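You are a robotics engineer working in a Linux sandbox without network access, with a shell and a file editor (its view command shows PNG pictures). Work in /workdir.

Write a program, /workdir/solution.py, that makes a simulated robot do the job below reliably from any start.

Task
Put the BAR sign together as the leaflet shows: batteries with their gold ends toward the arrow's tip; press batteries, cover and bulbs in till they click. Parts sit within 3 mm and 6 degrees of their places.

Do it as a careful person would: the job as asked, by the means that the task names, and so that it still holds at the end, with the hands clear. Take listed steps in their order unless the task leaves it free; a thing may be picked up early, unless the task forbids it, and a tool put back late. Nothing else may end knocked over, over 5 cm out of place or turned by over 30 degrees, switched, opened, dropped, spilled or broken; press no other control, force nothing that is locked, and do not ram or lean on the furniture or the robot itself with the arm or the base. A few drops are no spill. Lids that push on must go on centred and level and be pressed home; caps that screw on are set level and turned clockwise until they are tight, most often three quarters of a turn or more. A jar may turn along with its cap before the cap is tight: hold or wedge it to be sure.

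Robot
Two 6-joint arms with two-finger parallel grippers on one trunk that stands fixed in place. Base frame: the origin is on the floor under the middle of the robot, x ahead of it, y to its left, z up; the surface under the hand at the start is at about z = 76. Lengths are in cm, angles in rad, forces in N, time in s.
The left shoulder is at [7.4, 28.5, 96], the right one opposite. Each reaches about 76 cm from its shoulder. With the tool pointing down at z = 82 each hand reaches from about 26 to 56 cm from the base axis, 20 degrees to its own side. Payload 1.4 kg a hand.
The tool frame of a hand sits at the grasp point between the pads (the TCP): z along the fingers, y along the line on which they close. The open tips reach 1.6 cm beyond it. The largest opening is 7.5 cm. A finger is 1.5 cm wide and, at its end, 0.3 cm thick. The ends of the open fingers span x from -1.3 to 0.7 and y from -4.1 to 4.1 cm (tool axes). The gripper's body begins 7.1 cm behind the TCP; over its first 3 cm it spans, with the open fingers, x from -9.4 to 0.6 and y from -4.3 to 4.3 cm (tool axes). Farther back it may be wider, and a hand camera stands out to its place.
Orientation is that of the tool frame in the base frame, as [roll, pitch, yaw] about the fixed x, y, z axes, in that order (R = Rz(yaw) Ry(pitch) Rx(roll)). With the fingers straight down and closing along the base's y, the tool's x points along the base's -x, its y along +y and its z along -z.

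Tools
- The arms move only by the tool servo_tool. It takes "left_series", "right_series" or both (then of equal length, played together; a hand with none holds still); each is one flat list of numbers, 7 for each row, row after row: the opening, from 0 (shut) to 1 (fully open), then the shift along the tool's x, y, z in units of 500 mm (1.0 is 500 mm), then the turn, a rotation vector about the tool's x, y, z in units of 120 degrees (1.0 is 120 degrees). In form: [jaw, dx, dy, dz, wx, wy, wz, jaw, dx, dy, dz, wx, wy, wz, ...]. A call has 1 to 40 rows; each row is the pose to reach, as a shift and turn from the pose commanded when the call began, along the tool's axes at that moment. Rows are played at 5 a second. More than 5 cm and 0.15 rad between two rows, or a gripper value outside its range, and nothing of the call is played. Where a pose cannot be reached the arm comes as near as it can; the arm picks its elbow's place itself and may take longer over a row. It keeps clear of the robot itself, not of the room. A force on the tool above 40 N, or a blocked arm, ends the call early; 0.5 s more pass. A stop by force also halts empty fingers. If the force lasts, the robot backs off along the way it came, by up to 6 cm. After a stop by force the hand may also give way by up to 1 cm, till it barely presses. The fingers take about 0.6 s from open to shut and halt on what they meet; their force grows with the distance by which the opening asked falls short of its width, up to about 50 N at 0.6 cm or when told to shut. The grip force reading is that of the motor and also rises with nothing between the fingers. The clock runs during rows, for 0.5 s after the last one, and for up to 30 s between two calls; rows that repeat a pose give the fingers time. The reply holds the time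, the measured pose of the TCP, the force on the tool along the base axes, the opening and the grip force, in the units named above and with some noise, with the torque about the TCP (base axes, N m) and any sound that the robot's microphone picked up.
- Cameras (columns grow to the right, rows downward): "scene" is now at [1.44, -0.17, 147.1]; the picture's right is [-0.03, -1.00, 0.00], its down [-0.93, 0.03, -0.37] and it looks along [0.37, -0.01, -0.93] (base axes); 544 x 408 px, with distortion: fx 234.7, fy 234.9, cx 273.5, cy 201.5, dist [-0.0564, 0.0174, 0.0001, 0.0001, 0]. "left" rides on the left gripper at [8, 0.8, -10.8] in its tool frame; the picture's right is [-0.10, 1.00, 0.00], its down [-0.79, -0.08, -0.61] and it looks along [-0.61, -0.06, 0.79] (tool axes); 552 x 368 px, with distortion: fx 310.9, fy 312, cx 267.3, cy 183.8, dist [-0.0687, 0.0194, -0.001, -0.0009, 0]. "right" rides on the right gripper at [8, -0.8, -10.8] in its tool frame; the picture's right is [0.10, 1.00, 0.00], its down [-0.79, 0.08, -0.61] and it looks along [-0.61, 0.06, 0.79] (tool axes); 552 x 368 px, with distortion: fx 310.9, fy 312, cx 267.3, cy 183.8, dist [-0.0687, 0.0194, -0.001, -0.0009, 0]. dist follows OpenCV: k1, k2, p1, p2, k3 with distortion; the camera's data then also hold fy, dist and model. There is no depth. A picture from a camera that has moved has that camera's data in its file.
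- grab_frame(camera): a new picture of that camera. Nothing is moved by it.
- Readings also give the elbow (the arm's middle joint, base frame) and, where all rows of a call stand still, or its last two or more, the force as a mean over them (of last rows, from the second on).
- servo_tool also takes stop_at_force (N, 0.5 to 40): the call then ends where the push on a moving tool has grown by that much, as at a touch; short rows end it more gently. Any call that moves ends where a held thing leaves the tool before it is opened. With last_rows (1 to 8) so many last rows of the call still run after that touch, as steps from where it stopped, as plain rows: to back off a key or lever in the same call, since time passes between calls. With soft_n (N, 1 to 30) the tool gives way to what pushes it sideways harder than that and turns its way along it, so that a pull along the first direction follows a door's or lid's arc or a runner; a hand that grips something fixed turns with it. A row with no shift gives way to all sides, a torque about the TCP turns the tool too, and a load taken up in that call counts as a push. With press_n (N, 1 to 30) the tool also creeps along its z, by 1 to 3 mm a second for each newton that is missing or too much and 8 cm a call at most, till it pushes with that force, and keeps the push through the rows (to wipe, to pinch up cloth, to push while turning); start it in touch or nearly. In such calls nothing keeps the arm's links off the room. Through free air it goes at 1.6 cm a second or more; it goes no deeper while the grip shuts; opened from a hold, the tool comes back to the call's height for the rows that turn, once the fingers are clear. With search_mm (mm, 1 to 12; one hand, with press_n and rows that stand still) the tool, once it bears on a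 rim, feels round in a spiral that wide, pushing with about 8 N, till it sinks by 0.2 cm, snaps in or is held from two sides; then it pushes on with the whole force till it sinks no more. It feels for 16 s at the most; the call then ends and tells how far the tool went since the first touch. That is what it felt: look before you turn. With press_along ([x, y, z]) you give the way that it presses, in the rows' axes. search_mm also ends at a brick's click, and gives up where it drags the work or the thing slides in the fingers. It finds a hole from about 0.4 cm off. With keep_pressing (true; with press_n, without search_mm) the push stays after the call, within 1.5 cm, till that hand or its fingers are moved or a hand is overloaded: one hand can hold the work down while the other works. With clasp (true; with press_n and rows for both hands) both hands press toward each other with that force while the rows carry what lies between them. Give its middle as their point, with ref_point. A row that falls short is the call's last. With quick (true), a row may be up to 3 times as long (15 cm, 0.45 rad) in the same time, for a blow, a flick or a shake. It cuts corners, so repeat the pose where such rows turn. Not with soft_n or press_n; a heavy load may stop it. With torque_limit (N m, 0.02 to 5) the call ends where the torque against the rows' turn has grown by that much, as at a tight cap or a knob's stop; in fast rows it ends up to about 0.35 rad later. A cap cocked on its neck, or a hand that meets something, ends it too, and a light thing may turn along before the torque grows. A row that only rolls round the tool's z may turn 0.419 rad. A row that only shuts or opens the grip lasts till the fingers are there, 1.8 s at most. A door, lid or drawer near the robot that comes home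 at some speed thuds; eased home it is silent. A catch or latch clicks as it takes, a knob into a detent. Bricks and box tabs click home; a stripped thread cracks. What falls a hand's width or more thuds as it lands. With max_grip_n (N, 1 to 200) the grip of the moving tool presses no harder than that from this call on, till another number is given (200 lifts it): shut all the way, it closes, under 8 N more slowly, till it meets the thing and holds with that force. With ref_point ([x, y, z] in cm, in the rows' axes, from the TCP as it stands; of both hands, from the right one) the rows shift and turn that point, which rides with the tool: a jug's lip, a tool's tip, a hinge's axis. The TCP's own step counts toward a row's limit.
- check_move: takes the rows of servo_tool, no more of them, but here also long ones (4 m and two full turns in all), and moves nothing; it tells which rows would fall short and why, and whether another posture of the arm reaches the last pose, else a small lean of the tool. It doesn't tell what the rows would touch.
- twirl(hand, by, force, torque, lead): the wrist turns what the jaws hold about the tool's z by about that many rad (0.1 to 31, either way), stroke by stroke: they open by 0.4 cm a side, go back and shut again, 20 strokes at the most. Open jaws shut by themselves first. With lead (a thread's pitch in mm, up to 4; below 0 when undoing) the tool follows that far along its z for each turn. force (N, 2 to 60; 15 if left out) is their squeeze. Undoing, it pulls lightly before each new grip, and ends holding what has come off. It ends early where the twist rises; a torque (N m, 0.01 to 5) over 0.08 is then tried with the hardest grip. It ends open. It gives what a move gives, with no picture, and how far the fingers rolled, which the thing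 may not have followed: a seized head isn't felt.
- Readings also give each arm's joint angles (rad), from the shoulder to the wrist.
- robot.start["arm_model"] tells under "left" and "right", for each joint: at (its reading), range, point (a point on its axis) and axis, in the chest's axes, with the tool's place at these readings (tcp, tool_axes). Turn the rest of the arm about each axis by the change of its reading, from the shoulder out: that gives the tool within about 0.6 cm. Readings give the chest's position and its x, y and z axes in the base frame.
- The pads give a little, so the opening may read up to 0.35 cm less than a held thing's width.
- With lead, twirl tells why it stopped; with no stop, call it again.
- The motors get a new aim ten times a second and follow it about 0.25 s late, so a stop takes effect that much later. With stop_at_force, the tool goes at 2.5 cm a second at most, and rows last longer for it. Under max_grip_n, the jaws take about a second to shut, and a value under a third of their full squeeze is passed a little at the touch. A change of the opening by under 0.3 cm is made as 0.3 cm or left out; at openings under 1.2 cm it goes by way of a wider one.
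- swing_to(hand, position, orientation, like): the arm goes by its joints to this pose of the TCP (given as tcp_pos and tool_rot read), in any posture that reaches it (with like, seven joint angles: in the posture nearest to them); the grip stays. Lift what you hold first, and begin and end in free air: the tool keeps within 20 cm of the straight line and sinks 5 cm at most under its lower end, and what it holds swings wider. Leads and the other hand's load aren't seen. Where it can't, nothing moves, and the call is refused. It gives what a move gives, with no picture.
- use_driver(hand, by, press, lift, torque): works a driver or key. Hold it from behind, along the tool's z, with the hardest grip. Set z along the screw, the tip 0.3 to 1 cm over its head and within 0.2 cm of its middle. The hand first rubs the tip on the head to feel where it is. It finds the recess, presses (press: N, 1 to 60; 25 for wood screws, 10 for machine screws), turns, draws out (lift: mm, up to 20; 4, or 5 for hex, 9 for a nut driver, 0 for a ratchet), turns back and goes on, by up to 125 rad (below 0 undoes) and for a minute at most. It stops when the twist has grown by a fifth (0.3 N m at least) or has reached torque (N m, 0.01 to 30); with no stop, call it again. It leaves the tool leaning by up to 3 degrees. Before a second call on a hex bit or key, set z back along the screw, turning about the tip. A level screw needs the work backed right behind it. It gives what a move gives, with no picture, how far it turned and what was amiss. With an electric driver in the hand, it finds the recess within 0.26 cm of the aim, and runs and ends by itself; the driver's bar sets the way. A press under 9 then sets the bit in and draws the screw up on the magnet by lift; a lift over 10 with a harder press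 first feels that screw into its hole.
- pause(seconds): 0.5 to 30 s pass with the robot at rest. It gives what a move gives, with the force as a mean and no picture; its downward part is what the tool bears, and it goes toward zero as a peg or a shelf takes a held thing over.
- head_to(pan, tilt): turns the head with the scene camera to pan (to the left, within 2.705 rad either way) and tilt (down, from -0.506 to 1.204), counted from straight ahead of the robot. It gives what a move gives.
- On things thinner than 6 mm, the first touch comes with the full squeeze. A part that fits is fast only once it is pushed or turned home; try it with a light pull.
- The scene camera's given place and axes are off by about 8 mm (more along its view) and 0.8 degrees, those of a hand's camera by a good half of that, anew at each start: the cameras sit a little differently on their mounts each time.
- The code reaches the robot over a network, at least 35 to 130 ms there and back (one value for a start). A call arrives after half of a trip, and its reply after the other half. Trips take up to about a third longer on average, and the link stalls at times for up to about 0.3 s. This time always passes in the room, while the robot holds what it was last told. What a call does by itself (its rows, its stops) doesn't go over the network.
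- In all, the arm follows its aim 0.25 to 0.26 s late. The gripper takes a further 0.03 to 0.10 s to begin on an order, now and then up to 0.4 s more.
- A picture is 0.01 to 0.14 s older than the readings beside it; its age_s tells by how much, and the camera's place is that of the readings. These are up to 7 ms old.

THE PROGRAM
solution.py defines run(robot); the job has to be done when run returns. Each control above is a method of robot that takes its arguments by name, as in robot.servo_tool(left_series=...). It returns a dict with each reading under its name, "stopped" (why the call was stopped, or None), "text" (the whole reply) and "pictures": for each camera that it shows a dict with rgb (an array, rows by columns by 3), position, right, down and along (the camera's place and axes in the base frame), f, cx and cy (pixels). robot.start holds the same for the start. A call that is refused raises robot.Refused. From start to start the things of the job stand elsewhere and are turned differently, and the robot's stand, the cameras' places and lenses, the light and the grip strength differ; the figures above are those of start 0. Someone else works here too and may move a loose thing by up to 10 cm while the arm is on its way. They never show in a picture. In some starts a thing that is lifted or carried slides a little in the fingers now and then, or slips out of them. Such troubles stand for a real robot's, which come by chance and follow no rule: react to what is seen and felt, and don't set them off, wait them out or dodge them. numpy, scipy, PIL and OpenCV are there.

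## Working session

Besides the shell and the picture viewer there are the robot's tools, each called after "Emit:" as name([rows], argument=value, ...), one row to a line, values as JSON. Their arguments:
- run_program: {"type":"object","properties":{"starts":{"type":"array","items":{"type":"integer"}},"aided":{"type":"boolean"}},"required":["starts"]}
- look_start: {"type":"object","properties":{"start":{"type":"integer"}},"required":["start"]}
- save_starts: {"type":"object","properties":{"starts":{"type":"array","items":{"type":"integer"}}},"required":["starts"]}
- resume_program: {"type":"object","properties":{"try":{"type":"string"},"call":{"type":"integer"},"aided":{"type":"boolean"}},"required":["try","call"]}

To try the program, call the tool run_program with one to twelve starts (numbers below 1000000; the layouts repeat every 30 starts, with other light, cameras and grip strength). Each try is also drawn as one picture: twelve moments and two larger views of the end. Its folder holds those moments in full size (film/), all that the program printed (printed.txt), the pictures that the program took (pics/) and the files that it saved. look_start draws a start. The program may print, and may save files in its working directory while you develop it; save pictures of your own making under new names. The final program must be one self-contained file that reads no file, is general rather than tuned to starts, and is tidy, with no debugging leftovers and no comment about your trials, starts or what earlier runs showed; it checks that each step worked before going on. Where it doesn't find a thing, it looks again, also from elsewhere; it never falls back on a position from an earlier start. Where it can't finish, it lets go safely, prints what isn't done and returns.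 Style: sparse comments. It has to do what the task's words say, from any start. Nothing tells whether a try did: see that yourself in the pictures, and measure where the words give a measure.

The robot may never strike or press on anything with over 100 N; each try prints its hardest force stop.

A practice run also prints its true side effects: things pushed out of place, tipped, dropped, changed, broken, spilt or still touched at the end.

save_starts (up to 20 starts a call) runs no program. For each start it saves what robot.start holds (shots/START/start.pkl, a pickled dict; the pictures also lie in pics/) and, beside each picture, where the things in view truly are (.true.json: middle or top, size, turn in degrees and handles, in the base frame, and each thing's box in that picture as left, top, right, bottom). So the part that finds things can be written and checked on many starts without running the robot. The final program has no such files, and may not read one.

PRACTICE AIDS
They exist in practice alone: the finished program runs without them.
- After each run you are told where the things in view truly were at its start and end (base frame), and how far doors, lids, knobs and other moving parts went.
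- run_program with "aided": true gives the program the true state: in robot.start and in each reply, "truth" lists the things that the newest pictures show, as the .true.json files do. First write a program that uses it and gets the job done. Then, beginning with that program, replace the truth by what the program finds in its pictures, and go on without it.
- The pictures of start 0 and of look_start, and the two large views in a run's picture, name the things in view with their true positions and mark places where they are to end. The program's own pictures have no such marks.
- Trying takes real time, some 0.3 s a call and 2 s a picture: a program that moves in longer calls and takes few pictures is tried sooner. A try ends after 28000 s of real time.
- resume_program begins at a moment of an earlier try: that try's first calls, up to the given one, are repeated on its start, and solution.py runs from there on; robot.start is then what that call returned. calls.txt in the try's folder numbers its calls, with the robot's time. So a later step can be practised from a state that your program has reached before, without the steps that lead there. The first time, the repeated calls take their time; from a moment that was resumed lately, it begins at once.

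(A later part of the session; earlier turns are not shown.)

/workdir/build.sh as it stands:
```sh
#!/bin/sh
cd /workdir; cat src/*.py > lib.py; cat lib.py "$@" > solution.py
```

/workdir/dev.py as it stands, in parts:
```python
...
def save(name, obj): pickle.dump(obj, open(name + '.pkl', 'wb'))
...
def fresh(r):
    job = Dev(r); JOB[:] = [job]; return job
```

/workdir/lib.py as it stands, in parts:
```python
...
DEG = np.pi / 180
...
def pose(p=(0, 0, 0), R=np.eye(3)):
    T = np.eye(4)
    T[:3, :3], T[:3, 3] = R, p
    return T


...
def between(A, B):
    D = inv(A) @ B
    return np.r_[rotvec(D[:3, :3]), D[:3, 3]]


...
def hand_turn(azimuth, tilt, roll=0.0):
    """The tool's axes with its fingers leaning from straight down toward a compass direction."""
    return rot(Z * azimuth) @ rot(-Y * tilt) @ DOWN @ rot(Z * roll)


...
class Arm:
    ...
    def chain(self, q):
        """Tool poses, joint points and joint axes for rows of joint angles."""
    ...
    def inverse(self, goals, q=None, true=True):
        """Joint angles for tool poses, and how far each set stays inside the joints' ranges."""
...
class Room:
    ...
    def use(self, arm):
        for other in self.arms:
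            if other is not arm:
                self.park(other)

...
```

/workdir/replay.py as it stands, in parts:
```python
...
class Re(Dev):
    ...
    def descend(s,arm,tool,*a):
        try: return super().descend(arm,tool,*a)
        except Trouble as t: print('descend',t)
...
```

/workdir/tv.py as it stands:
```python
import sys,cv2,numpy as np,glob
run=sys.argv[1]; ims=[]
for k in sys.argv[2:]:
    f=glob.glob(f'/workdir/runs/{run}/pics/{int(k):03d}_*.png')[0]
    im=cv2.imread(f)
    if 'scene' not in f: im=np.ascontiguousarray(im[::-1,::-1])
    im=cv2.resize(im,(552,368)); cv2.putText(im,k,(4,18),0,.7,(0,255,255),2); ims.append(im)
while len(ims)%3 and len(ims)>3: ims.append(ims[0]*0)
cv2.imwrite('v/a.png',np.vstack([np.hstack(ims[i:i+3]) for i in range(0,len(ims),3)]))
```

```bash
cd /workdir && sed -e "s/^        try: return super().descend(arm,tool,\*a)/        if SPY.n<50:\n            super().descend(arm,tool,*a); raise Trouble('a finger met something')\n        try: return super().descend(arm,tool,*a)/" replay.py > replay134.py && timeout 550 python3 replay134.py 068_start134 134 > r134.txt 2>&1; cut -c1-220 r134.txt | head -70
```

```text
7 board [60.21 -8.55 77.2 ] y-89 t0 sign [60.54 12.09 77.2 ] y-89 t0
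    battery [42.61 17.3  76.69] y43 t4 
    battery [42.28 10.45 76.72] y-150 t4 
    cover [ 71.75 -40.05  78.19] y-0 t10 
    tile B [ 60.85 -32.24  78.03] y113 t3 
    tile A [ 60.22 -22.67  78.05] y65 t7 
    tile R [ 55.92 -48.13  77.69] y-109 t19 
22 calibrated left 6
39 calibrated right 6
39 ADVANCE battery [-13.27   1.49] t 0 real 8
43  spot battery 66/0.97 [42.37 16.85 76.97] y45 t4 
45  spot battery 60/0.88 [42.38  9.81 76.66] y-144 t5 
45  plan battery 15.9 left tilt 28 span 1.4 direct True
48  spot battery 61/0.90 [42.55 17.49 76.66] y47 t4 
49   landed [ 0. -0. -0.]
Trying again: a finger met something.
50  REVIEW
55 board [60.21 -8.55 77.2 ] y-89 t0 sign [60.54 12.09 77.2 ] y-89 t0
55 AUDIT []
55 ADVANCE battery [-13.27   1.49] t 0 real 10
57  spot battery 65/0.96 [42.41 16.85 76.97] y46 t4 
60  spot battery 58/0.85 [42.35  9.81 76.68] y-144 t3 
60  plan battery 18.1 left tilt 29 span 1.4 direct True
63  spot battery 64/0.94 [42.58 17.48 76.63] y47 t3 
65  spot battery 64/0.94 [42.37 17.5  76.93] y47 t2 
66   landed [-0.  0.  0.]
71   held 23/0.77 d[ 0.19 -0.02 -0.14] [0.1 1.2 0.1] w1.38 at [ 0.53 -0.02  1.28]
75   obs [ 0.44 -0.93  3.17] [ 1.  -0.2 -0.2] sign 264/0.89 held 28/0.93 d[ 0.03  0.   -0.04] [-0.   0.6  0. ] w1.38 
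   pic 77 differs [ 0.43 -0.23  0.54] [ 0.3 -0.  -0.1]
77   obs [-0.12  0.24  1.91] [-1.3  0.2  0.2] sign 218/0.89 held 23/0.74 d[-0.03  0.02  0.02] [-0.2 -1.2 -0.3] w1.38 
79   obs [0.05 0.19 1.73] [-0.2 -0.5  0.1] sign 209/0.88 held 30/1.00 d[ 0.03 -0.04 -0.02] [0.3 1.3 0.5] w1.38 
   pic 83 differs [-1.03  1.9  -1.42] [-4.1 -0.8  2.6]
83   obs [0.21 0.07 0.82] [ 5.2 -0.8  1.6] sign 188/0.90 held 23/0.88 d[-0.1   0.01 -0.02] [-0.1  5.2 -0.1] w1.38 
88   obs [-0.3  -0.57  3.31] [ 0.3 -0.  -0.5] sign 262/0.86 held 22/0.85 d[-0.01 -0.01  0.01] [-0.1 -0.2 -0.1] w1.38 
90   obs [0.02 0.06 2.3 ] [-0.1 -0.3 -0. ] sign 244/0.88 held 21/0.81 d[ 0.    0.   -0.02] [-0.1 -0.2 -0.1] w1.38 
   pic 93 differs [ 0.14 -0.18  0.55] [-0.4 -0.3  0.1]
93   obs [-0.13  0.08  1.32] [ 0.5 -0.4  0.2] sign 195/0.88 held 23/0.88 d[ 0.01 -0.   -0.  ] [0.2 0.6 0.2] w1.38 
   pic 96 differs [-1.34  1.79 -1.54] [-4.  -1.2  3. ]
96   obs [0.1  0.01 1.03] [ 1.1 -1.   0. ] sign 169/0.87 held 15/0.79 d[-0.03 -0.   -0.  ] [0.1 1.1 0.2] w1.38 
102   obs [-0.37 -0.06  3.31] [ 0.  -0.1  0.1] sign 266/0.89 held 20/0.83 d[-0.02  0.01 -0.  ] [-0.4  0.  -0.5] w1.38 
104   obs [-0.02  0.07  1.48] [ 0.4 -0.2 -0.2] sign 189/0.87 held 21/0.91 d[ 0.01 -0.01 -0.  ] [0.3 0.8 0.4] w1.38 
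   pic 107 differs [-1.47  1.68 -1.29] [-3.6 -1.8  2.8]
107   obs [-0.03  0.03  1.  ] [ 2.3 -0.6  0.8] sign 180/0.87 held 13/0.68 d[-0.11 -0.01 -0.04] [0.1 2.9 0.1] w1.38 
113   obs [-0.17  0.04  3.5 ] [0.7 0.  1.2] sign 255/0.90 held 15/0.79 d[ 0.04 -0.    0.01] [-0.2  1.1 -0.2] w1.38 
   pic 115 differs [ 0.32 -0.22  0.25] [-0.1  0.1 -0.1]
115   obs [-0.03  0.02  1.43] [0.6 0.  0.4] sign 193/0.86 held 14/0.78 d[-0.01  0.02 -0.01] [-0.1  0.5 -0.1] w1.38 
   pic 118 differs [-1.69  1.88 -1.42] [-3.6 -1.6  3.5]
118   obs [0.25 0.09 1.12] [ 0.6 -1.2 -0. ] sign 182/0.85 held 13/0.68 d[-0.01 -0.01  0.01] [0.1 0.5 0.1] w1.38 
124   obs [-0.12 -0.22  3.41] [-2.  -0.2  0. ] sign 247/0.89 held 13/0.72 d[-0.02  0.01 -0.01] [-0.4 -0.5 -0.4] w1.38 
   pic 128 differs [-15.06 -26.    11.96] [  3.7   4.6 -33.6]
128   obs [-27.78 -19.34  -2.69] [-4.9 24.7 21.7] sign 31/0.84 held 14/0.74 d[ 0.01 -0.01 -0.  ] [0.3 0.4 0.3] w1.38 
Trying again: a pose is out of reach.
129  set down 
   pic 134 differs [-2.47 -0.26 -1.73] [ 0.2 -2.4  0.4]
134   held nofit d[0. 0. 0.] [0. 0. 0.] w1.38 at [ 0.33 -0.04  1.17]
MISMATCH left /workdir/runs/068_start134/pics/137_scene.json
```

```bash
cd /workdir && sed -n 1,124p src/d_kit.py; sed -n 300,420p src/d_kit.py; grep -n "def hand_points" -A22 src/*.py
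```

```text
# ---------------------------------------------------------------- the kit
# The sign's frame: x toward the arrow's tip, y toward the letters' tops, z up from the board.

TABLE, BOARD_HEIGHT, TRAY_TOP = 76.0, 1.2, 1.8
FACE, RIM, FRAME_TOP, SOCKET_TOP, HOLDER_TOP = 1.9, 2.69, 2.456, 3.135, 3.28
OUTLINE = np.array([(-17.6, -7.08), (7.7, -7.08), (7.7, -11.02), (18.12, 0), (7.7, 11.02), (7.7, 7.08), (-17.6, 7.08)])
HOLDER, SLOTS = -13.27, (1.49, -1.49)
FRAMES = {'B': -5.8, 'A': -0.41, 'R': 4.99}
SOCKETS = {'white': [(0, 5), (10.2, 0), (0, -5)], 'yellow': [(9.6, 6), (-8.5, 5), (15, 0), (9.6, -6), (-8.5, -5)]}
ALL_SOCKETS = SOCKETS['white'] + SOCKETS['yellow']
SEATS = [('battery', pose((HOLDER, v, 2.78))) for v in SLOTS] + [('cover', pose((HOLDER, 0, FACE + 1.04)))]
SEATS += [('tile ' + letter, pose((u, 0, FACE + 0.86))) for letter, u in FRAMES.items()]
SEATS += [(colour + ' bulb', pose((u, v, SOCKET_TOP + 1.77))) for colour in SOCKETS for u, v in SOCKETS[colour]]
FACES = [pose(R=rot(quarters * np.pi / 2)) for quarters in (0 * X, 2 * X, X, -X, Y, -Y)]
LETTERS = {
    'B': [[(-1.16, 0.12), (0.32, 0.12), (0.72, 0.34), (0.91, 0.78), (0.91, 1.16), (0.72, 1.6), (0.32, 1.8), (-1.16, 1.8),
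           (-1.16, -1.8), (0.42, -1.8), (0.93, -1.55), (1.15, -1.12), (1.15, -0.58), (0.93, -0.15), (0.32, 0.12)]],
    'A': [[(-1.26, -1.81), (0, 1.81), (1.26, -1.81)], [(-0.86, -0.71), (0.86, -0.71)]],
    'R': [[(-1.15, -1.84), (-1.15, 1.8), (0.41, 1.8), (0.88, 1.57), (1.1, 1.11), (1.1, 0.61), (0.88, 0.17), (0.41, -0.08),
           (-1.15, -0.08)], [(0.05, -0.08), (1.15, -1.84)]],
}


def grid(*values):
    return np.array(list(itertools.product(*values)), float)


def outline(vertices, spacing):
    """Points round a polygon, and their outward directions."""
    _, P, _, out = zip(*loop('', vertices, 1, spacing))
    return np.vstack(P), np.vstack(out)


def tube(axis, heights, radius, n=8):
    """Points on a cylinder, and their normals."""
    out = np.array([rot(axis * angle) @ Y for angle in np.arange(n) * 2 * np.pi / n])
    return np.vstack([h * axis + radius * out for h in heights]), np.tile(out, (len(heights), 1))


def box_marks(colour, half):
    sides, rim = [], []
    for k, a, t in itertools.product(range(3), (-1, 1), (-0.8, 0, 0.8)):
        along, first, second = np.roll(np.eye(3), -k, 0) * [[1], [a], [1]]
        sides += [((along * t + first + second * u) * half, first) for u in (-0.8, 0, 0.8)]
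        for b, angle in itertools.product((-1, 1), (0.3, 0.785, 1.27)):
            rim.append(((along * t + first + b * second) * half, first * np.cos(angle) + b * second * np.sin(angle)))
    return [Mark('on', colour, *zip(*sides)), Mark('around', colour, *zip(*rim))]


class Board:
    """The green mat with the bulbs' tray. Its origin is the middle of its top."""
    pose, half = None, np.array([38.5, 15.0, BOARD_HEIGHT / 2])
    tray = block((14, -13.6, 0), (36, -3.8, TRAY_TOP))
    screen = [tray]
    holes = grid((16, 22, 28, 34), (-11.6, -5.8), [TRAY_TOP])
    backdrop = [block((-70, 18, 4), (70, 40, 30)), block((-40, 16, -2), (26, 40, 4)), block((11.7, 16.2, -2), (27.6, 40, 13.5))]
    sign_room = block((-38.5, -14, 0), (9, 15, 6))
    solid = [block(-half * (1, 1, 2), half * (1, 1, 0)), tray]
    solid += [block(p - (0.3, 0.15, 0), p + (0.3, 0.15, 0.3)) for p in grid((-32.3, -29.3, -23.7, -20.7), (-12.6, -10.8), [0])]

    def __init__(self):
        inside, out = outline(rectangle(0, 38.5, 15, 0), 3)
        tray = grid(np.linspace(15, 35, 6), (-12.8, -8.7, -4.6), [TRAY_TOP])
        self.marks = [Mark('on', 'green', inside - 0.9 * out, Z), Mark('off', 'green', inside + 0.9 * out, Z),
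                      Mark('on', 'green', inside - 2.5 * out, Z), Mark('off', 'green', tray, Z)]

    def edges(self, eye):
        tray = placed(self.tray[0], lambda eye: box_edges('wood', self.tray[1], 0, eye, 0.6), eye)
        return loop('green', rectangle(0, 38.5, 15, 0), 1, 1.0) + tray


class Sign:
    pose, sure = None, False

    def __init__(self, parts):
        self.parts = parts
        self.fittings = [block((u - 0.9, v - 0.9, FACE), (u + 0.9, v + 0.9, SOCKET_TOP)) for u, v in ALL_SOCKETS]
        self.fittings += [block((u - 0.2, -2.6, FACE), (u + 0.2, 2.6, HOLDER_TOP)) for u in (HOLDER - 2.76, HOLDER + 2.76)]
        self.frames = [block((-8.45, v - 0.2, FACE), (7.63, v + 0.2, FRAME_TOP)) for v in (-2.94, 2.94)]
        self.frames += [block((u - 0.2, -3, FACE), (u + 0.2, 3, FRAME_TOP)) for u in (-8.24, -3.1, 2.29, 7.43)]
        for a, b in zip(OUTLINE, np.roll(OUTLINE, -1, 0)):
            wall = level(np.r_[(a + b) / 2, RIM / 2], heading(b - a))
            self.fittings.append((wall, np.array([norm(b - a) / 2, 0.12, RIM / 2])))
        self.floors = [block((-17.6, -7.08, 0), (10, 7.08, FACE)), block((-8.45, -3.14, 0), (7.63, 3.14, FRAME_TOP)),
                       block((HOLDER - 2.96, -2.6, 0), (HOLDER + 2.96, 2.6, 2.06)),
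                       (level((12.5, 0, FACE / 2), np.pi / 4), np.array([3.9, 3.9, FACE / 2]))]
        self.solid = self.fittings + self.floors
        self.solid += [block((HOLDER + u - 0.25, -2.55, 0), (HOLDER + u + 0.25, 2.55, 2.85)) for u in (-1.6, 1.6)]
        rim, out = outline(np.c_[OUTLINE, np.full(7, FACE)], 1.5)
        sockets = np.c_[ALL_SOCKETS, np.full(8, 2.6)]
        holder = grid(HOLDER + np.array([-2, 0, 2]), (-1.8, 0, 1.8), [2.3])
        self.marks = [Mark('on', 'red', rim - 1.1 * out + 0.3 * Z, Z), Mark('off', 'red', rim + 1.1 * out + 0.5 * Z, Z),
                      Mark('off', 'red', np.vstack([sockets, holder]), Z)]

    @property
    def screen(self):
        return self.fittings + [box for part in self.parts if part.fitted for box in carried(part.seat, part.screen)]

    def socket_edges(self, top, eye):
        near, steep = unit((eye - top) * (1, 1, 0)), unit(eye - top)[2]
        edges = [arc('on red', top + (FACE - SOCKET_TOP) * Z, Z, near, 0.966)]
        if steep < 0.55:
            edges += placed(pose(top), lambda eye: drum_edges('hole', Z, FACE - SOCKET_TOP, 0, 0.966, eye, []), eye)
        for part in self.parts:
            if part.fitted and norm(part.seat[:2, 3] - top[:2]) < 1:
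                return edges + placed(part.seat, part.globe, eye)
        return edges + [arc('on red', top, Z, -near, 0.966), arc('hole', top, Z, -near, 0.62, n=6)] * int(steep > 0.3)

    def edges(self, eye):
        slabs = {part.name: part for part in self.parts if part.fitted and isinstance(part, Slab)}
        edges = loop('bright', rectangle(FRAMES['A'], 8.04, 3.14, FRAME_TOP))
        for letter, u in FRAMES.items():
            edges += [] if 'tile ' + letter in slabs else loop('bright', rectangle(u, 2.235, 2.736, FRAME_TOP), -1)
        for s in () if 'cover' in slabs else (-1, 1):
            z = FACE if s * eye[1] > 2.59 else 2.06
            edges.append(line('on red', (HOLDER - 2.5, s * 2.59, z), (HOLDER + 2.5, s * 2.59, z), s * Y))
            z = FACE if s * (eye[0] - HOLDER) > 2.96 else HOLDER_TOP
            edges.append(line('on red', (HOLDER + s * 2.96, -2.5, z), (HOLDER + s * 2.96, 2.5, z), s * X))
        for part in slabs.values():
            edges += trimmed(placed(part.seat, part.edges, eye), lambda P: P[:, 2] > FRAME_TOP + 0.15)
        edges = trimmed(edges, lambda P: unit(eye - P)[:, 2] > 0.3) + loop('ridge', np.c_[OUTLINE, np.full(7, RIM)])
        return edges + [edge for u, v in ALL_SOCKETS for edge in self.socket_edges(np.array([u, v, SOCKET_TOP]), eye)]


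class Tile(Slab):
    half, clicks = np.array([2.2, 2.7, 0.86]), False
    entry, caught = FRAME_TOP - FACE, 0.28
    solid = [block(-half, half + 0.25 * Z)]

    def __init__(self, letter, colour):
        super().__init__()
        self.name, self.colour = 'tile ' + letter, colour
        strokes = [(np.r_[a, 0.82], np.r_[b, 0.82]) for stroke in LETTERS[letter] for a, b in zip(stroke, stroke[1:])]
        spine = np.vstack([line('', a, b, Z, 0.1)[1] for a, b in strokes])
        sides = [line('', a, b, s * unit(np.cross(b - a, Z)), 0.3)[1:] for a, b in strokes for s in (-1, 1)]
        P, along, out = (np.vstack(column) for column in zip(*sides))
        alone = norm((P + 0.5 * out)[:, None] - spine).min(1) > 0.44
        self.flanks = P[alone], along[alone], out[alone]
        top = grid(np.linspace(-1.85, 1.85, 7), np.linspace(-2.35, 2.35, 8), [0.86])
        bare = top[norm(top[:, None] - spine).min(1) > 0.55]
        plain = np.vstack([bare, -top[::2]])
        faces, rim = box_marks(colour, self.half - 0.05)
        upright = np.abs(faces.normals[:, 2]) < 0.5
        letter = spine[::4] + 0.15 * Z
        self.marks = [Mark('on', colour, plain, unit(plain * Z)), rim,
                      Pattern(letter, bare) if colour == 'teal' else Pattern(bare, letter),
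                      Mark('on', colour, faces.points[upright], faces.normals[upright], 0.4)]

    def edges(self, eye):
        edges = box_edges(self.colour, self.half, 0.2, eye)
        if eye[2] > 2:
            P, along, side = self.flanks
            out = unit(np.cross(along, eye - P))
            out *= np.sign((out * side).sum(1))[:, None]
            out = np.where(out[:, 2:] < 0, side, out)
            edges.append(('bright' if self.colour == 'teal' else 'hole', P + 0.295 * out, along, out))
        return edges


class Bulb(Part):
    """Its origin is the globe's centre; the stem points along -z. The hand leans so that its camera sees the stem."""
    COLLAR, FOOT = -1.77, -2.82
    half, axis, tips = np.array([1.25, 1.25, -FOOT]), 2, False
    entry, caught = 1.05, 0.8
    spread, relay, blur = (0.03, 0.03, 0.06, 0.4, 0.4, 0.25), 7.0, 0.12
    solid = [block((-1.1, -1.1, -1.1), (1.1, 1.1, 1.25)), block((-0.7, -0.7, FOOT), (0.7, 0.7, -1.1))]
    play = np.array([0.04, 0.06, 0.06, 0.24, 0.15, 0.24])
    rolls = [pose(R=rot(angle * axis)) for angle in (0.18, -0.18, 0.4, -0.4) for axis in (X, Y)]
    screen = [(np.eye(4), 1.25), block((-0.85, -0.85, FOOT), (0.85, 0.85, -1.3))]
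    rests = [level(Z * -FOOT)] + [level(Z * 1.25, yaw) @ pose(R=rot(Y * 76 * DEG)) for yaw in np.arange(12) * np.pi / 6]
    twins = [level((0, 0, 0), yaw) for yaw in np.arange(24) * np.pi / 12]
    homes = np.array([pose(hole + 1.77 * Z) for hole in Board.holes])
    holds = [(pose(R=hand_turn(0, tilt * DEG)) @ pose((0.2, 0, -0.6)), 2.5, (tilt / 35) ** 2) for tilt in range(10, 56, 5)]
    sideways = [(pose(R=hand_turn(0, tilt * DEG, roll)) @ pose(-Z), 2.5, 6 + 10 * abs(roll))
                for tilt in (*range(-85, -24, 10), *range(55, 126, 10)) for roll in (-0.45, -0.22, 0, 0.22, 0.45)]

    def __init__(self, colour):
        self.name, self.colour = colour + ' bulb', colour
        out = np.array([rot(Z * 2.4 * i) @ rot(Y * np.arccos(1 - (i + 0.5) / 40)) @ Z for i in range(80)])
        self.marks = [Mark('on', colour, 1.1 * out[:64:2], out[:64:2]), Mark('around', colour, 1.25 * out, out),
                      Mark('on', 'dark', *tube(Z, [-1.6], 0.85, 12), 0.3)]

    @property
    def skewed(self):
        return self.sideways if self.fallen else []

    @property
    def stances(self):
        """One that has fallen over may have to be laid down another way round before it can be stood up."""
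        return self.rests if self.fallen else self.rests[:1]

    def globe(self, eye):
        return ball_edges('pale' if self.colour == 'white' else self.colour, 1.24 if self.fitted else 1.225, eye)

    def edges(self, eye):
        base = drum_edges('dark', Z, self.COLLAR, -1.15, 0.855, eye, [-1])
        base += drum_edges('crease', Z, self.FOOT + 0.15, self.COLLAR - 0.3, 0.57, eye, [])
        base += drum_edges('crease', Z, self.FOOT, self.COLLAR, 0.46, eye, [-1])[2:]
        return self.globe(eye) + trimmed(base, lambda P: norm(np.cross(P, unit(P - eye))) > 1.35)

    def tidy(self, T):
        return pose(T[:3, 3]) if slant(T) < 0.15 else T @ level((0, 0, 0), heading(-Z @ T[:3, :3]))


src/c_hand.py:32:def hand_points(width):
src/c_hand.py-33-    """Balls (x, y, z, radius) that cover the fingers, the gripper's body and the camera."""
src/c_hand.py-34-    balls = []
src/c_hand.py-35-    for z in (TIP, 1.3, 0.95, 0.55, 0.1, -0.4, -1, -1.7, -2.5, -3.4, -4.3, -5.3, -6.3):
src/c_hand.py-36-        back = np.interp(z, [-6.3, -1.4, 0.5, TIP], [-6.5, -2.65, -1.35, -0.32])
src/c_hand.py-37-        thick = np.interp(z, [-6.3, -4.5, -1.4, 0.5, TIP], [2.9, 2.15, 0.8, 0.44, 0.26])
src/c_hand.py-38-        for x in np.linspace(back, 0.74, 4 if z == TIP else 2):
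src/c_hand.py-39-            balls += [(x, s * (width / 2 + t), z, 0) for s in (-1, 1) for t in (0, thick)]
src/c_hand.py-40-    balls += itertools.product(np.linspace(-8.6, -0.2, 5), np.linspace(-3.5, 3.5, 4), [-7.9], [1.1])
src/c_hand.py-41-    balls += itertools.product((-7.4, -1.4), (-2.5, 2.5), (-11, -15), [2.6])
src/c_hand.py-42-    balls += [(8.5, y, -11.45, 1.75) for y in (-0.85, 0.85)] + [(6, 0, -12.5, 1.75), (3, 0, -12.5, 1.75)]
src/c_hand.py-43-    return np.array(balls, float)
src/c_hand.py-44-
src/c_hand.py-45-
src/c_hand.py-46-def hand_turn(azimuth, tilt, roll=0.0):
src/c_hand.py-47-    """The tool's axes with its fingers leaning from straight down toward a compass direction."""
src/c_hand.py-48-    return rot(Z * azimuth) @ rot(-Y * tilt) @ DOWN @ rot(Z * roll)
src/c_hand.py-49-
src/c_hand.py-50-
```

```bash
cd /workdir && cut -c1-200 r133.txt | tail -32; sed -n 205,250p runs/068_start133/calls.txt | tr '\n' ';'; python3 tv.py 068_start133 265 269 271 277 281 286
```

```text
239 ADVANCE tile R [4.99 0.  ] t 0 real 29
239  plan tile R 4.5 left tilt 25 span 4.4 direct True
242  spot tile R 126/0.99 [34.28  1.52 77.36] y-112 t0 
243   landed [-0.  0.  0.]
246   held 88/0.84 d[-0.01 -0.    0.11] [-0.2 -0.3  0.1] w4.3500000000000005 at [ 0.43 -0.    1.84]
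249   obs [-0.22  0.08  3.46] [ 0.1 -0.1  0.3] sign 339/0.84 held 102/0.97 d[ 0.01  0.   -0.01] [-0.2 -0.1 -0.1] w4.3500000000000005 
251   obs [-0.16  0.07  1.1 ] [ 0.   0.3 -0.2] sign 300/0.80 held 95/0.90 d[ 0.02 -0.   -0.02] [0.2 0.1 0. ] w4.3500000000000005 
   pic 254 differs [-1.77 -0.49 -1.21] [ 1.1 -3.2 -0.5]
254   obs [-0.05  0.    0.03] [-0.1  0.5 -0.1] sign 289/0.76 held 88/0.85 d[-0.05 -0.    0.05] [0.3 0.3 0.1] w4.3500000000000005 
259   seated True 
259 ADVANCE white bulb [0. 5.] t 0 real 31
263  spot white bulb 52/1.00 [ 43.31 -34.84  80.82] y-90 t1 
263  plan white bulb 9.4 right tilt 10 span 2.5 direct False
265  spot white bulb 52/1.00 [ 43.21 -34.79  80.91] y-86 t1 
266   landed [-0.  0. -0.]
269   held 44/0.90 d[ 0.06 -0.01 -0.13] [ 1.1 -0.6 -0.2] w2.45 at [-0.14 -0.01  0.47]
269  set down 
271   held 44/0.90 d[ 0.02  0.   -0.03] [-0.   0.2  0. ] w2.45 at [-0.13 -0.01  0.44]
   pic 277 differs [-0.12  0.07 -0.53] [ 0.4 -0.2 -0.1]
277  spot white bulb 58/0.91 [ 34.23 -14.68  79.1 ] y-10 t0 
277 ADVANCE white bulb [0. 5.] t 0 real 34
277  plan white bulb 2.2 left tilt 30 span 2.5 direct True
281  spot white bulb nofit  
Trying again: the white bulb is not where it was.
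282  REVIEW
284 board [55.15 -6.77 77.2 ] y-90 t0 sign [55.24 14.   77.2 ] y-90 t0
    white bulb [ 27.73 -17.56  77.25] y-146 t76 
284 AUDIT [0.4  0.4  0.87 0.92 0.89 0.89]
284 ADVANCE white bulb [0. 5.] t 0 real 35
286  spot white bulb 63/0.93 [ 27.64 -17.99  77.28] y-155 t77 
286  plan white bulb 15.0 left tilt 43 span 2.5 direct True
MISMATCH left /workdir/runs/068_start133/pics/292_scene.json
205 374.1 s servo_tool;206 379.7 s servo_tool;207 379.8 s grab_frame;208 381.9 s servo_tool;209 383.4 s servo_tool;210 384.6 s servo_tool;211 384.7 s grab_frame;212 387.7 s servo_tool;213 387.8 s grab_frame;214 389.3 s servo_tool;215 389.5 s grab_frame;216 391.3 s servo_tool;217 392.7 s servo_tool;218 392.8 s grab_frame;219 394.5 s servo_tool;220 395.9 s servo_tool;221 397.1 s servo_tool;222 399.0 s servo_tool;223 399.1 s grab_frame;224 405.2 s servo_tool;225 408.4 s servo_tool;226 408.5 s grab_frame;227 410.8 s servo_tool;228 410.9 s grab_frame;229 413.5 s servo_tool;230 415.1 s servo_tool;231 416.2 s servo_tool;232 416.3 s grab_frame;233 419.7 s servo_tool;234 419.8 s grab_frame;235 422.8 s servo_tool;236 424.0 s servo_tool;237 425.4 s servo_tool;238 426.6 s servo_tool;239 428.2 s servo_tool;240 428.2 s grab_frame;241 432.9 s servo_tool;242 440.8 s servo_tool;243 440.8 s grab_frame;244 442.1 s servo_tool;245 449.9 s servo_tool;246 450.0 s grab_frame;247 455.2 s servo_tool;248 455.2 s grab_frame;249 463.9 s servo_tool;250 470.9 s servo_tool;
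```

View /workdir/v/a.png

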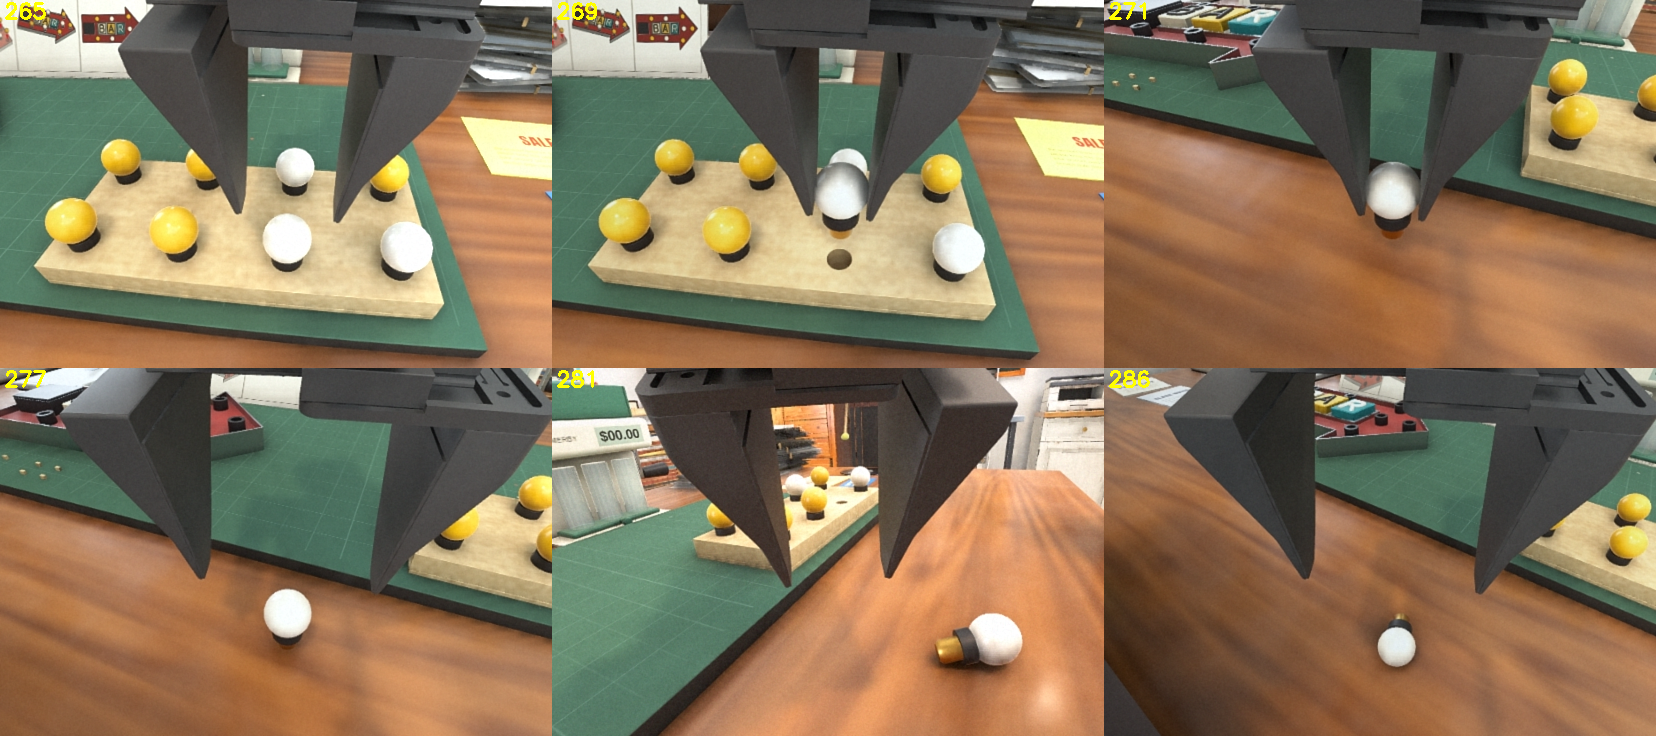

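```bash
cd /workdir && cat > x3.py <<'EOF'
def main(r):
    job = fresh(r)
    job.use(None)
    out = []
    rng = np.random.default_rng(0)
    for arm in job.arms:
        for n in range(130):
            reach, height = rng.uniform(30, 66), rng.uniform(78, 92)
            tilt, way, roll = rng.uniform(0, 55) * DEG, rng.uniform(-70, 70) * DEG, rng.uniform(-1.5, 1.5)
            T = pose(arm.base * (1, 1, 0) + (reach, 0, height), hand_turn(way, tilt, roll))
            q, margin = arm.inverse(T[None], None, False)
            if margin[0] < 0.05:
                continue
            qs = np.tile(q, (36, 1))
            qs[:, 0] += np.linspace(0, -1.5 * arm.outward, 36) * np.sign(arm.axes[0, 2])
            poses = arm.chain(np.vstack([np.linspace(arm.q, q[0], 5)[1:], qs]))[0]
            moves = [between(arm.command, P) for P in poses]
            rows = [np.r_[1, d[3:] / 50, d[:3] / (120 * DEG)] for d in moves]
            try:
                text = r.check_move(**{arm.side + '_series': np.ravel(rows).tolist()})['text']
            except r.Refused as e:
                text = 'REFUSED ' + str(e)
            out.append((arm.side, qs, text))
            print(arm.side, np.round(q[0], 2), text[:260].replace('\n', ' | '))
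    save('checks', out)
EOF
./build.sh dev.py x3.py
```

```text
(no output)
```

Emit:
run_program(starts=[133])

```text
start 133: the program ran to its end; ended at 18 s after 193 calls; force stops 0; side effects: none; picture: runs/071_start133/film.png
truly, at the start (base frame, cm): cream letter tile middle [58.8, -19.8, 78.2], turned 132.0 degrees; yellow letter tile middle [67.2, -31.0, 78.2], turned -88.0 degrees; teal letter tile middle [46.0, -44.9, 77.9], turned 90.0 degrees; yellow globe bulb middle [43.9, -21.5, 79.9], turned -90.0 degrees; yellow globe bulb middle [49.7, -21.5, 79.9], turned -90.0 degrees; white globe bulb middle [43.9, -33.5, 79.9], turned -90.0 degrees; white globe bulb middle [49.7, -33.5, 79.9], turned -90.0 degrees; yellow globe bulb middle [49.7, -27.5, 79.9], turned -90.0 degrees; yellow globe bulb middle [49.7, -39.5, 79.9], turned -90.0 degrees; white globe bulb middle [43.9, -39.5, 79.9], turned -90.0 degrees; yellow globe bulb middle [43.9, -27.5, 79.9], turned -90.0 degrees; battery middle [41.9, 12.0, 77.9], turned -108.0 degrees; battery middle [37.9, 28.1, 76.7], turned -129.0 degrees; battery cover middle [65.0, -41.2, 78.2], turned -6.0 degrees; blunt pencil middle [42.5, -65.1, 76.4], turned -91.0 degrees; arrow sign middle [56.0, 14.9, 78.8], turned -90.0 degrees
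truly, at the end (base frame, cm): cream letter tile middle [58.8, -19.8, 78.2], turned 132.0 degrees; yellow letter tile middle [67.2, -31.0, 78.2], turned -88.0 degrees; teal letter tile middle [46.0, -44.9, 77.9], turned 90.0 degrees; yellow globe bulb middle [43.9, -21.5, 79.9], turned -90.0 degrees; yellow globe bulb middle [49.7, -21.5, 79.9], turned -90.0 degrees; white globe bulb middle [43.9, -33.5, 79.9], turned -90.0 degrees; white globe bulb middle [49.7, -33.5, 79.9], turned -90.0 degrees; yellow globe bulb middle [49.7, -27.5, 79.9], turned -90.0 degrees; yellow globe bulb middle [49.7, -39.5, 79.9], turned -90.0 degrees; white globe bulb middle [43.9, -39.5, 79.9], turned -90.0 degrees; yellow globe bulb middle [43.9, -27.5, 79.9], turned -90.0 degrees; battery middle [41.9, 12.0, 77.9], turned -108.0 degrees; battery middle [37.9, 28.1, 76.7], turned -129.0 degrees; battery cover middle [65.0, -41.2, 78.2], turned -6.0 degrees; teal t-shirt middle [29.1, 68.9, 79.1], its own corners (two of the hem, then the upper outer ends) [[25.9, 67.8, 76.9], [28.5, 67.1, 76.1], [34.9, 60.3, 76.1], [26.4, 78.9, 76.2]], the middle of its top edge [33.5, 70.6, 76.2], 21% lying open; blunt pencil middle [42.5, -65.1, 76.4], turned -91.0 degrees
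```

```bash
cd /workdir && head -24 runs/071_start133/out.txt | cut -c1-330; wc -l runs/071_start133/out.txt
```

```text
left [ 0.1   1.    0.99  0.46  1.7  -1.15] left hand would fall short: row 36, 37, 38, 39, 40 (row 36: the arm would meet the other arm; short by 2.0 cm and 0.035 rad; no clear posture reaches the last pose from here)
left [-0.15  1.21  0.85  0.78  0.79 -1.85] left hand would fall short: row 36, 37, 38, 39, 40 (row 36: the arm would meet the robot's body; short by 2.5 cm and 6.144 rad; no clear posture reaches the last pose from here)
left [-0.09  0.16  2.01  0.53  1.29 -0.29] every row is in reach
left [ 0.15  0.17  2.57 -0.19  1.87  0.07] left hand would fall short: row 23, 24, 25, 26, 27, 28, 29, 30, 31, 32, 33, 34, 35, 36, 37, 38, 39, 40 (row 23: the arm would meet the robot's body; short by 1.5 cm and 0.052 rad; no clear posture reaches the last pose from here)
left [ 0.19  0.21  2.09  0.01  2.08 -0.04] left hand would fall short: row 40 (row 40: the arm would meet the robot's body; short by 0.9 cm and 0.017 rad; no clear posture reaches the last pose from here; it does with the tool turned by [0.035, 0.175, -0.192] rad about the base axes)
left [0.22 0.41 2.01 0.41 2.38 1.57] left hand would fall short: row 27, 28, 29, 30, 31, 32, 33, 34, 35, 36, 37, 38, 39, 40 (row 27: the arm would meet the robot's body; short by 1.8 cm and 0.052 rad; no clear posture reaches the last pose from here)
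left [-0.07  0.73  1.51  0.38  1.32 -0.08] left hand would fall short: row 35, 36, 37, 38, 39, 40 (row 35: the arm would meet the robot's body; short by 1.3 cm and 0.035 rad; no clear posture reaches the last pose from here)
left [-0.33  0.3   2.29  0.06  0.96  0.52] left hand would fall short: row 34, 35, 36, 37, 38, 39, 40 (row 34: the arm would meet the robot's body; short by 1.6 cm and 0.052 rad; no clear posture reaches the last pose from here)
left [-0.06  0.85  1.3   0.91  1.58  0.74] left hand would fall short: row 35, 36, 37, 38, 39, 40 (row 35: the arm would meet the robot's body; short by 1.3 cm and 0.035 rad; no clear posture reaches the last pose from here)
left [-0.17  0.79  1.77 -0.26  1.18  0.86] left hand would fall short: row 33, 34, 35, 36, 37, 38, 39, 40 (row 33: the arm would meet the robot's body; short by 1.0 cm and 0.017 rad; no clear posture reaches the last pose from here)
left [0.24 0.56 1.72 0.54 2.49 1.29] left hand would fall short: row 28, 29, 30, 31, 32, 33, 34, 35, 36, 37, 38, 39, 40 (row 28: the arm would meet the robot's body; short by 1.5 cm and 0.035 rad; no clear posture reaches the last pose from here)
left [0.04 1.07 0.74 0.93 1.9  0.92] left hand would fall short: row 37, 38, 39, 40 (row 37: the arm would meet the robot's body; short by 1.7 cm and 0.035 rad; no clear posture reaches the last pose from here)
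left [-0.15  0.78  1.33  0.51  0.81 -1.56] left hand would fall short: row 37, 38, 39, 40 (row 37: the arm would meet the robot's body; short by 1.9 cm and 0.035 rad; no clear posture reaches the last pose from here)
left [0.16 0.64 1.8  0.36 2.27 1.77] left hand would fall short: row 29, 30, 31, 32, 33, 34, 35, 36, 37, 38, 39, 40 (row 29: the arm would meet the robot's body; short by 1.0 cm and 0.017 rad; no clear posture reaches the last pose from here)
left [-0.2   0.69  1.63  0.53  0.71 -1.88] left hand would fall short: row 36, 37, 38, 39, 40 (row 36: the arm would meet the robot's body; short by 2.1 cm and 6.091 rad; no clear posture reaches the last pose from here)
left [-0.04  0.3   2.44 -0.52  1.66  0.79] left hand would fall short: row 27, 28, 29, 30, 31, 32, 33, 34, 35, 36, 37, 38, 39, 40 (row 27: the arm would meet the robot's body; short by 0.7 cm and 0.017 rad; no clear posture reaches the last pose from here)
left [-0.04  0.51  1.47  1.04  1.39 -0.31] every row is in reach
left [-0.03  0.52  1.85 -0.01  1.65  0.72] left hand would fall short: row 36, 37, 38, 39, 40 (row 36: the arm would meet the robot's body; short by 0.4 cm and 0.0 rad; no clear posture reaches the last pose from here)
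left [0.12 0.51 1.55 0.86 2.13 1.56] every row is in reach
left [-0.17  0.68  1.51  0.46  0.89 -0.58] left hand would fall short: row 35, 36, 37, 38, 39, 40 (row 35: the arm would meet the robot's body; short by 0.7 cm and 0.017 rad; no clear posture reaches the last pose from here)
left [ 0.03  1.04  1.27  0.05  1.45 -1.12] left hand would fall short: row 34, 35, 36, 37, 38, 39, 40 (row 34: the arm would meet the robot's body; short by 2.1 cm and 0.035 rad; no clear posture reaches the last pose from here)
left [-0.11  0.31  2.09  0.68  1.59  0.94] left hand would fall short: row 33, 34, 35, 36, 37, 38, 39, 40 (row 33: the arm would meet the robot's body; short by 0.9 cm and 0.035 rad; no clear posture reaches the last pose from here)
left [0.13 0.75 1.37 0.88 2.02 0.43] left hand would fall short: row 33, 34, 35, 36, 37, 38, 39, 40 (row 33: the arm would meet the robot's body; short by 0.8 cm and 0.017 rad; no clear posture reaches the last pose from here)
left [0.21 0.48 2.04 0.2  2.3  0.94] left hand would fall short: row 26, 27, 28, 29, 30, 31, 32, 33, 34, 35, 36, 37, 38, 39, 40 (row 26: the arm would meet the robot's body; short by 1.0 cm and 0.017 rad; no clear posture reaches the last pose from here)
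191 runs/071_start133/out.txt
```

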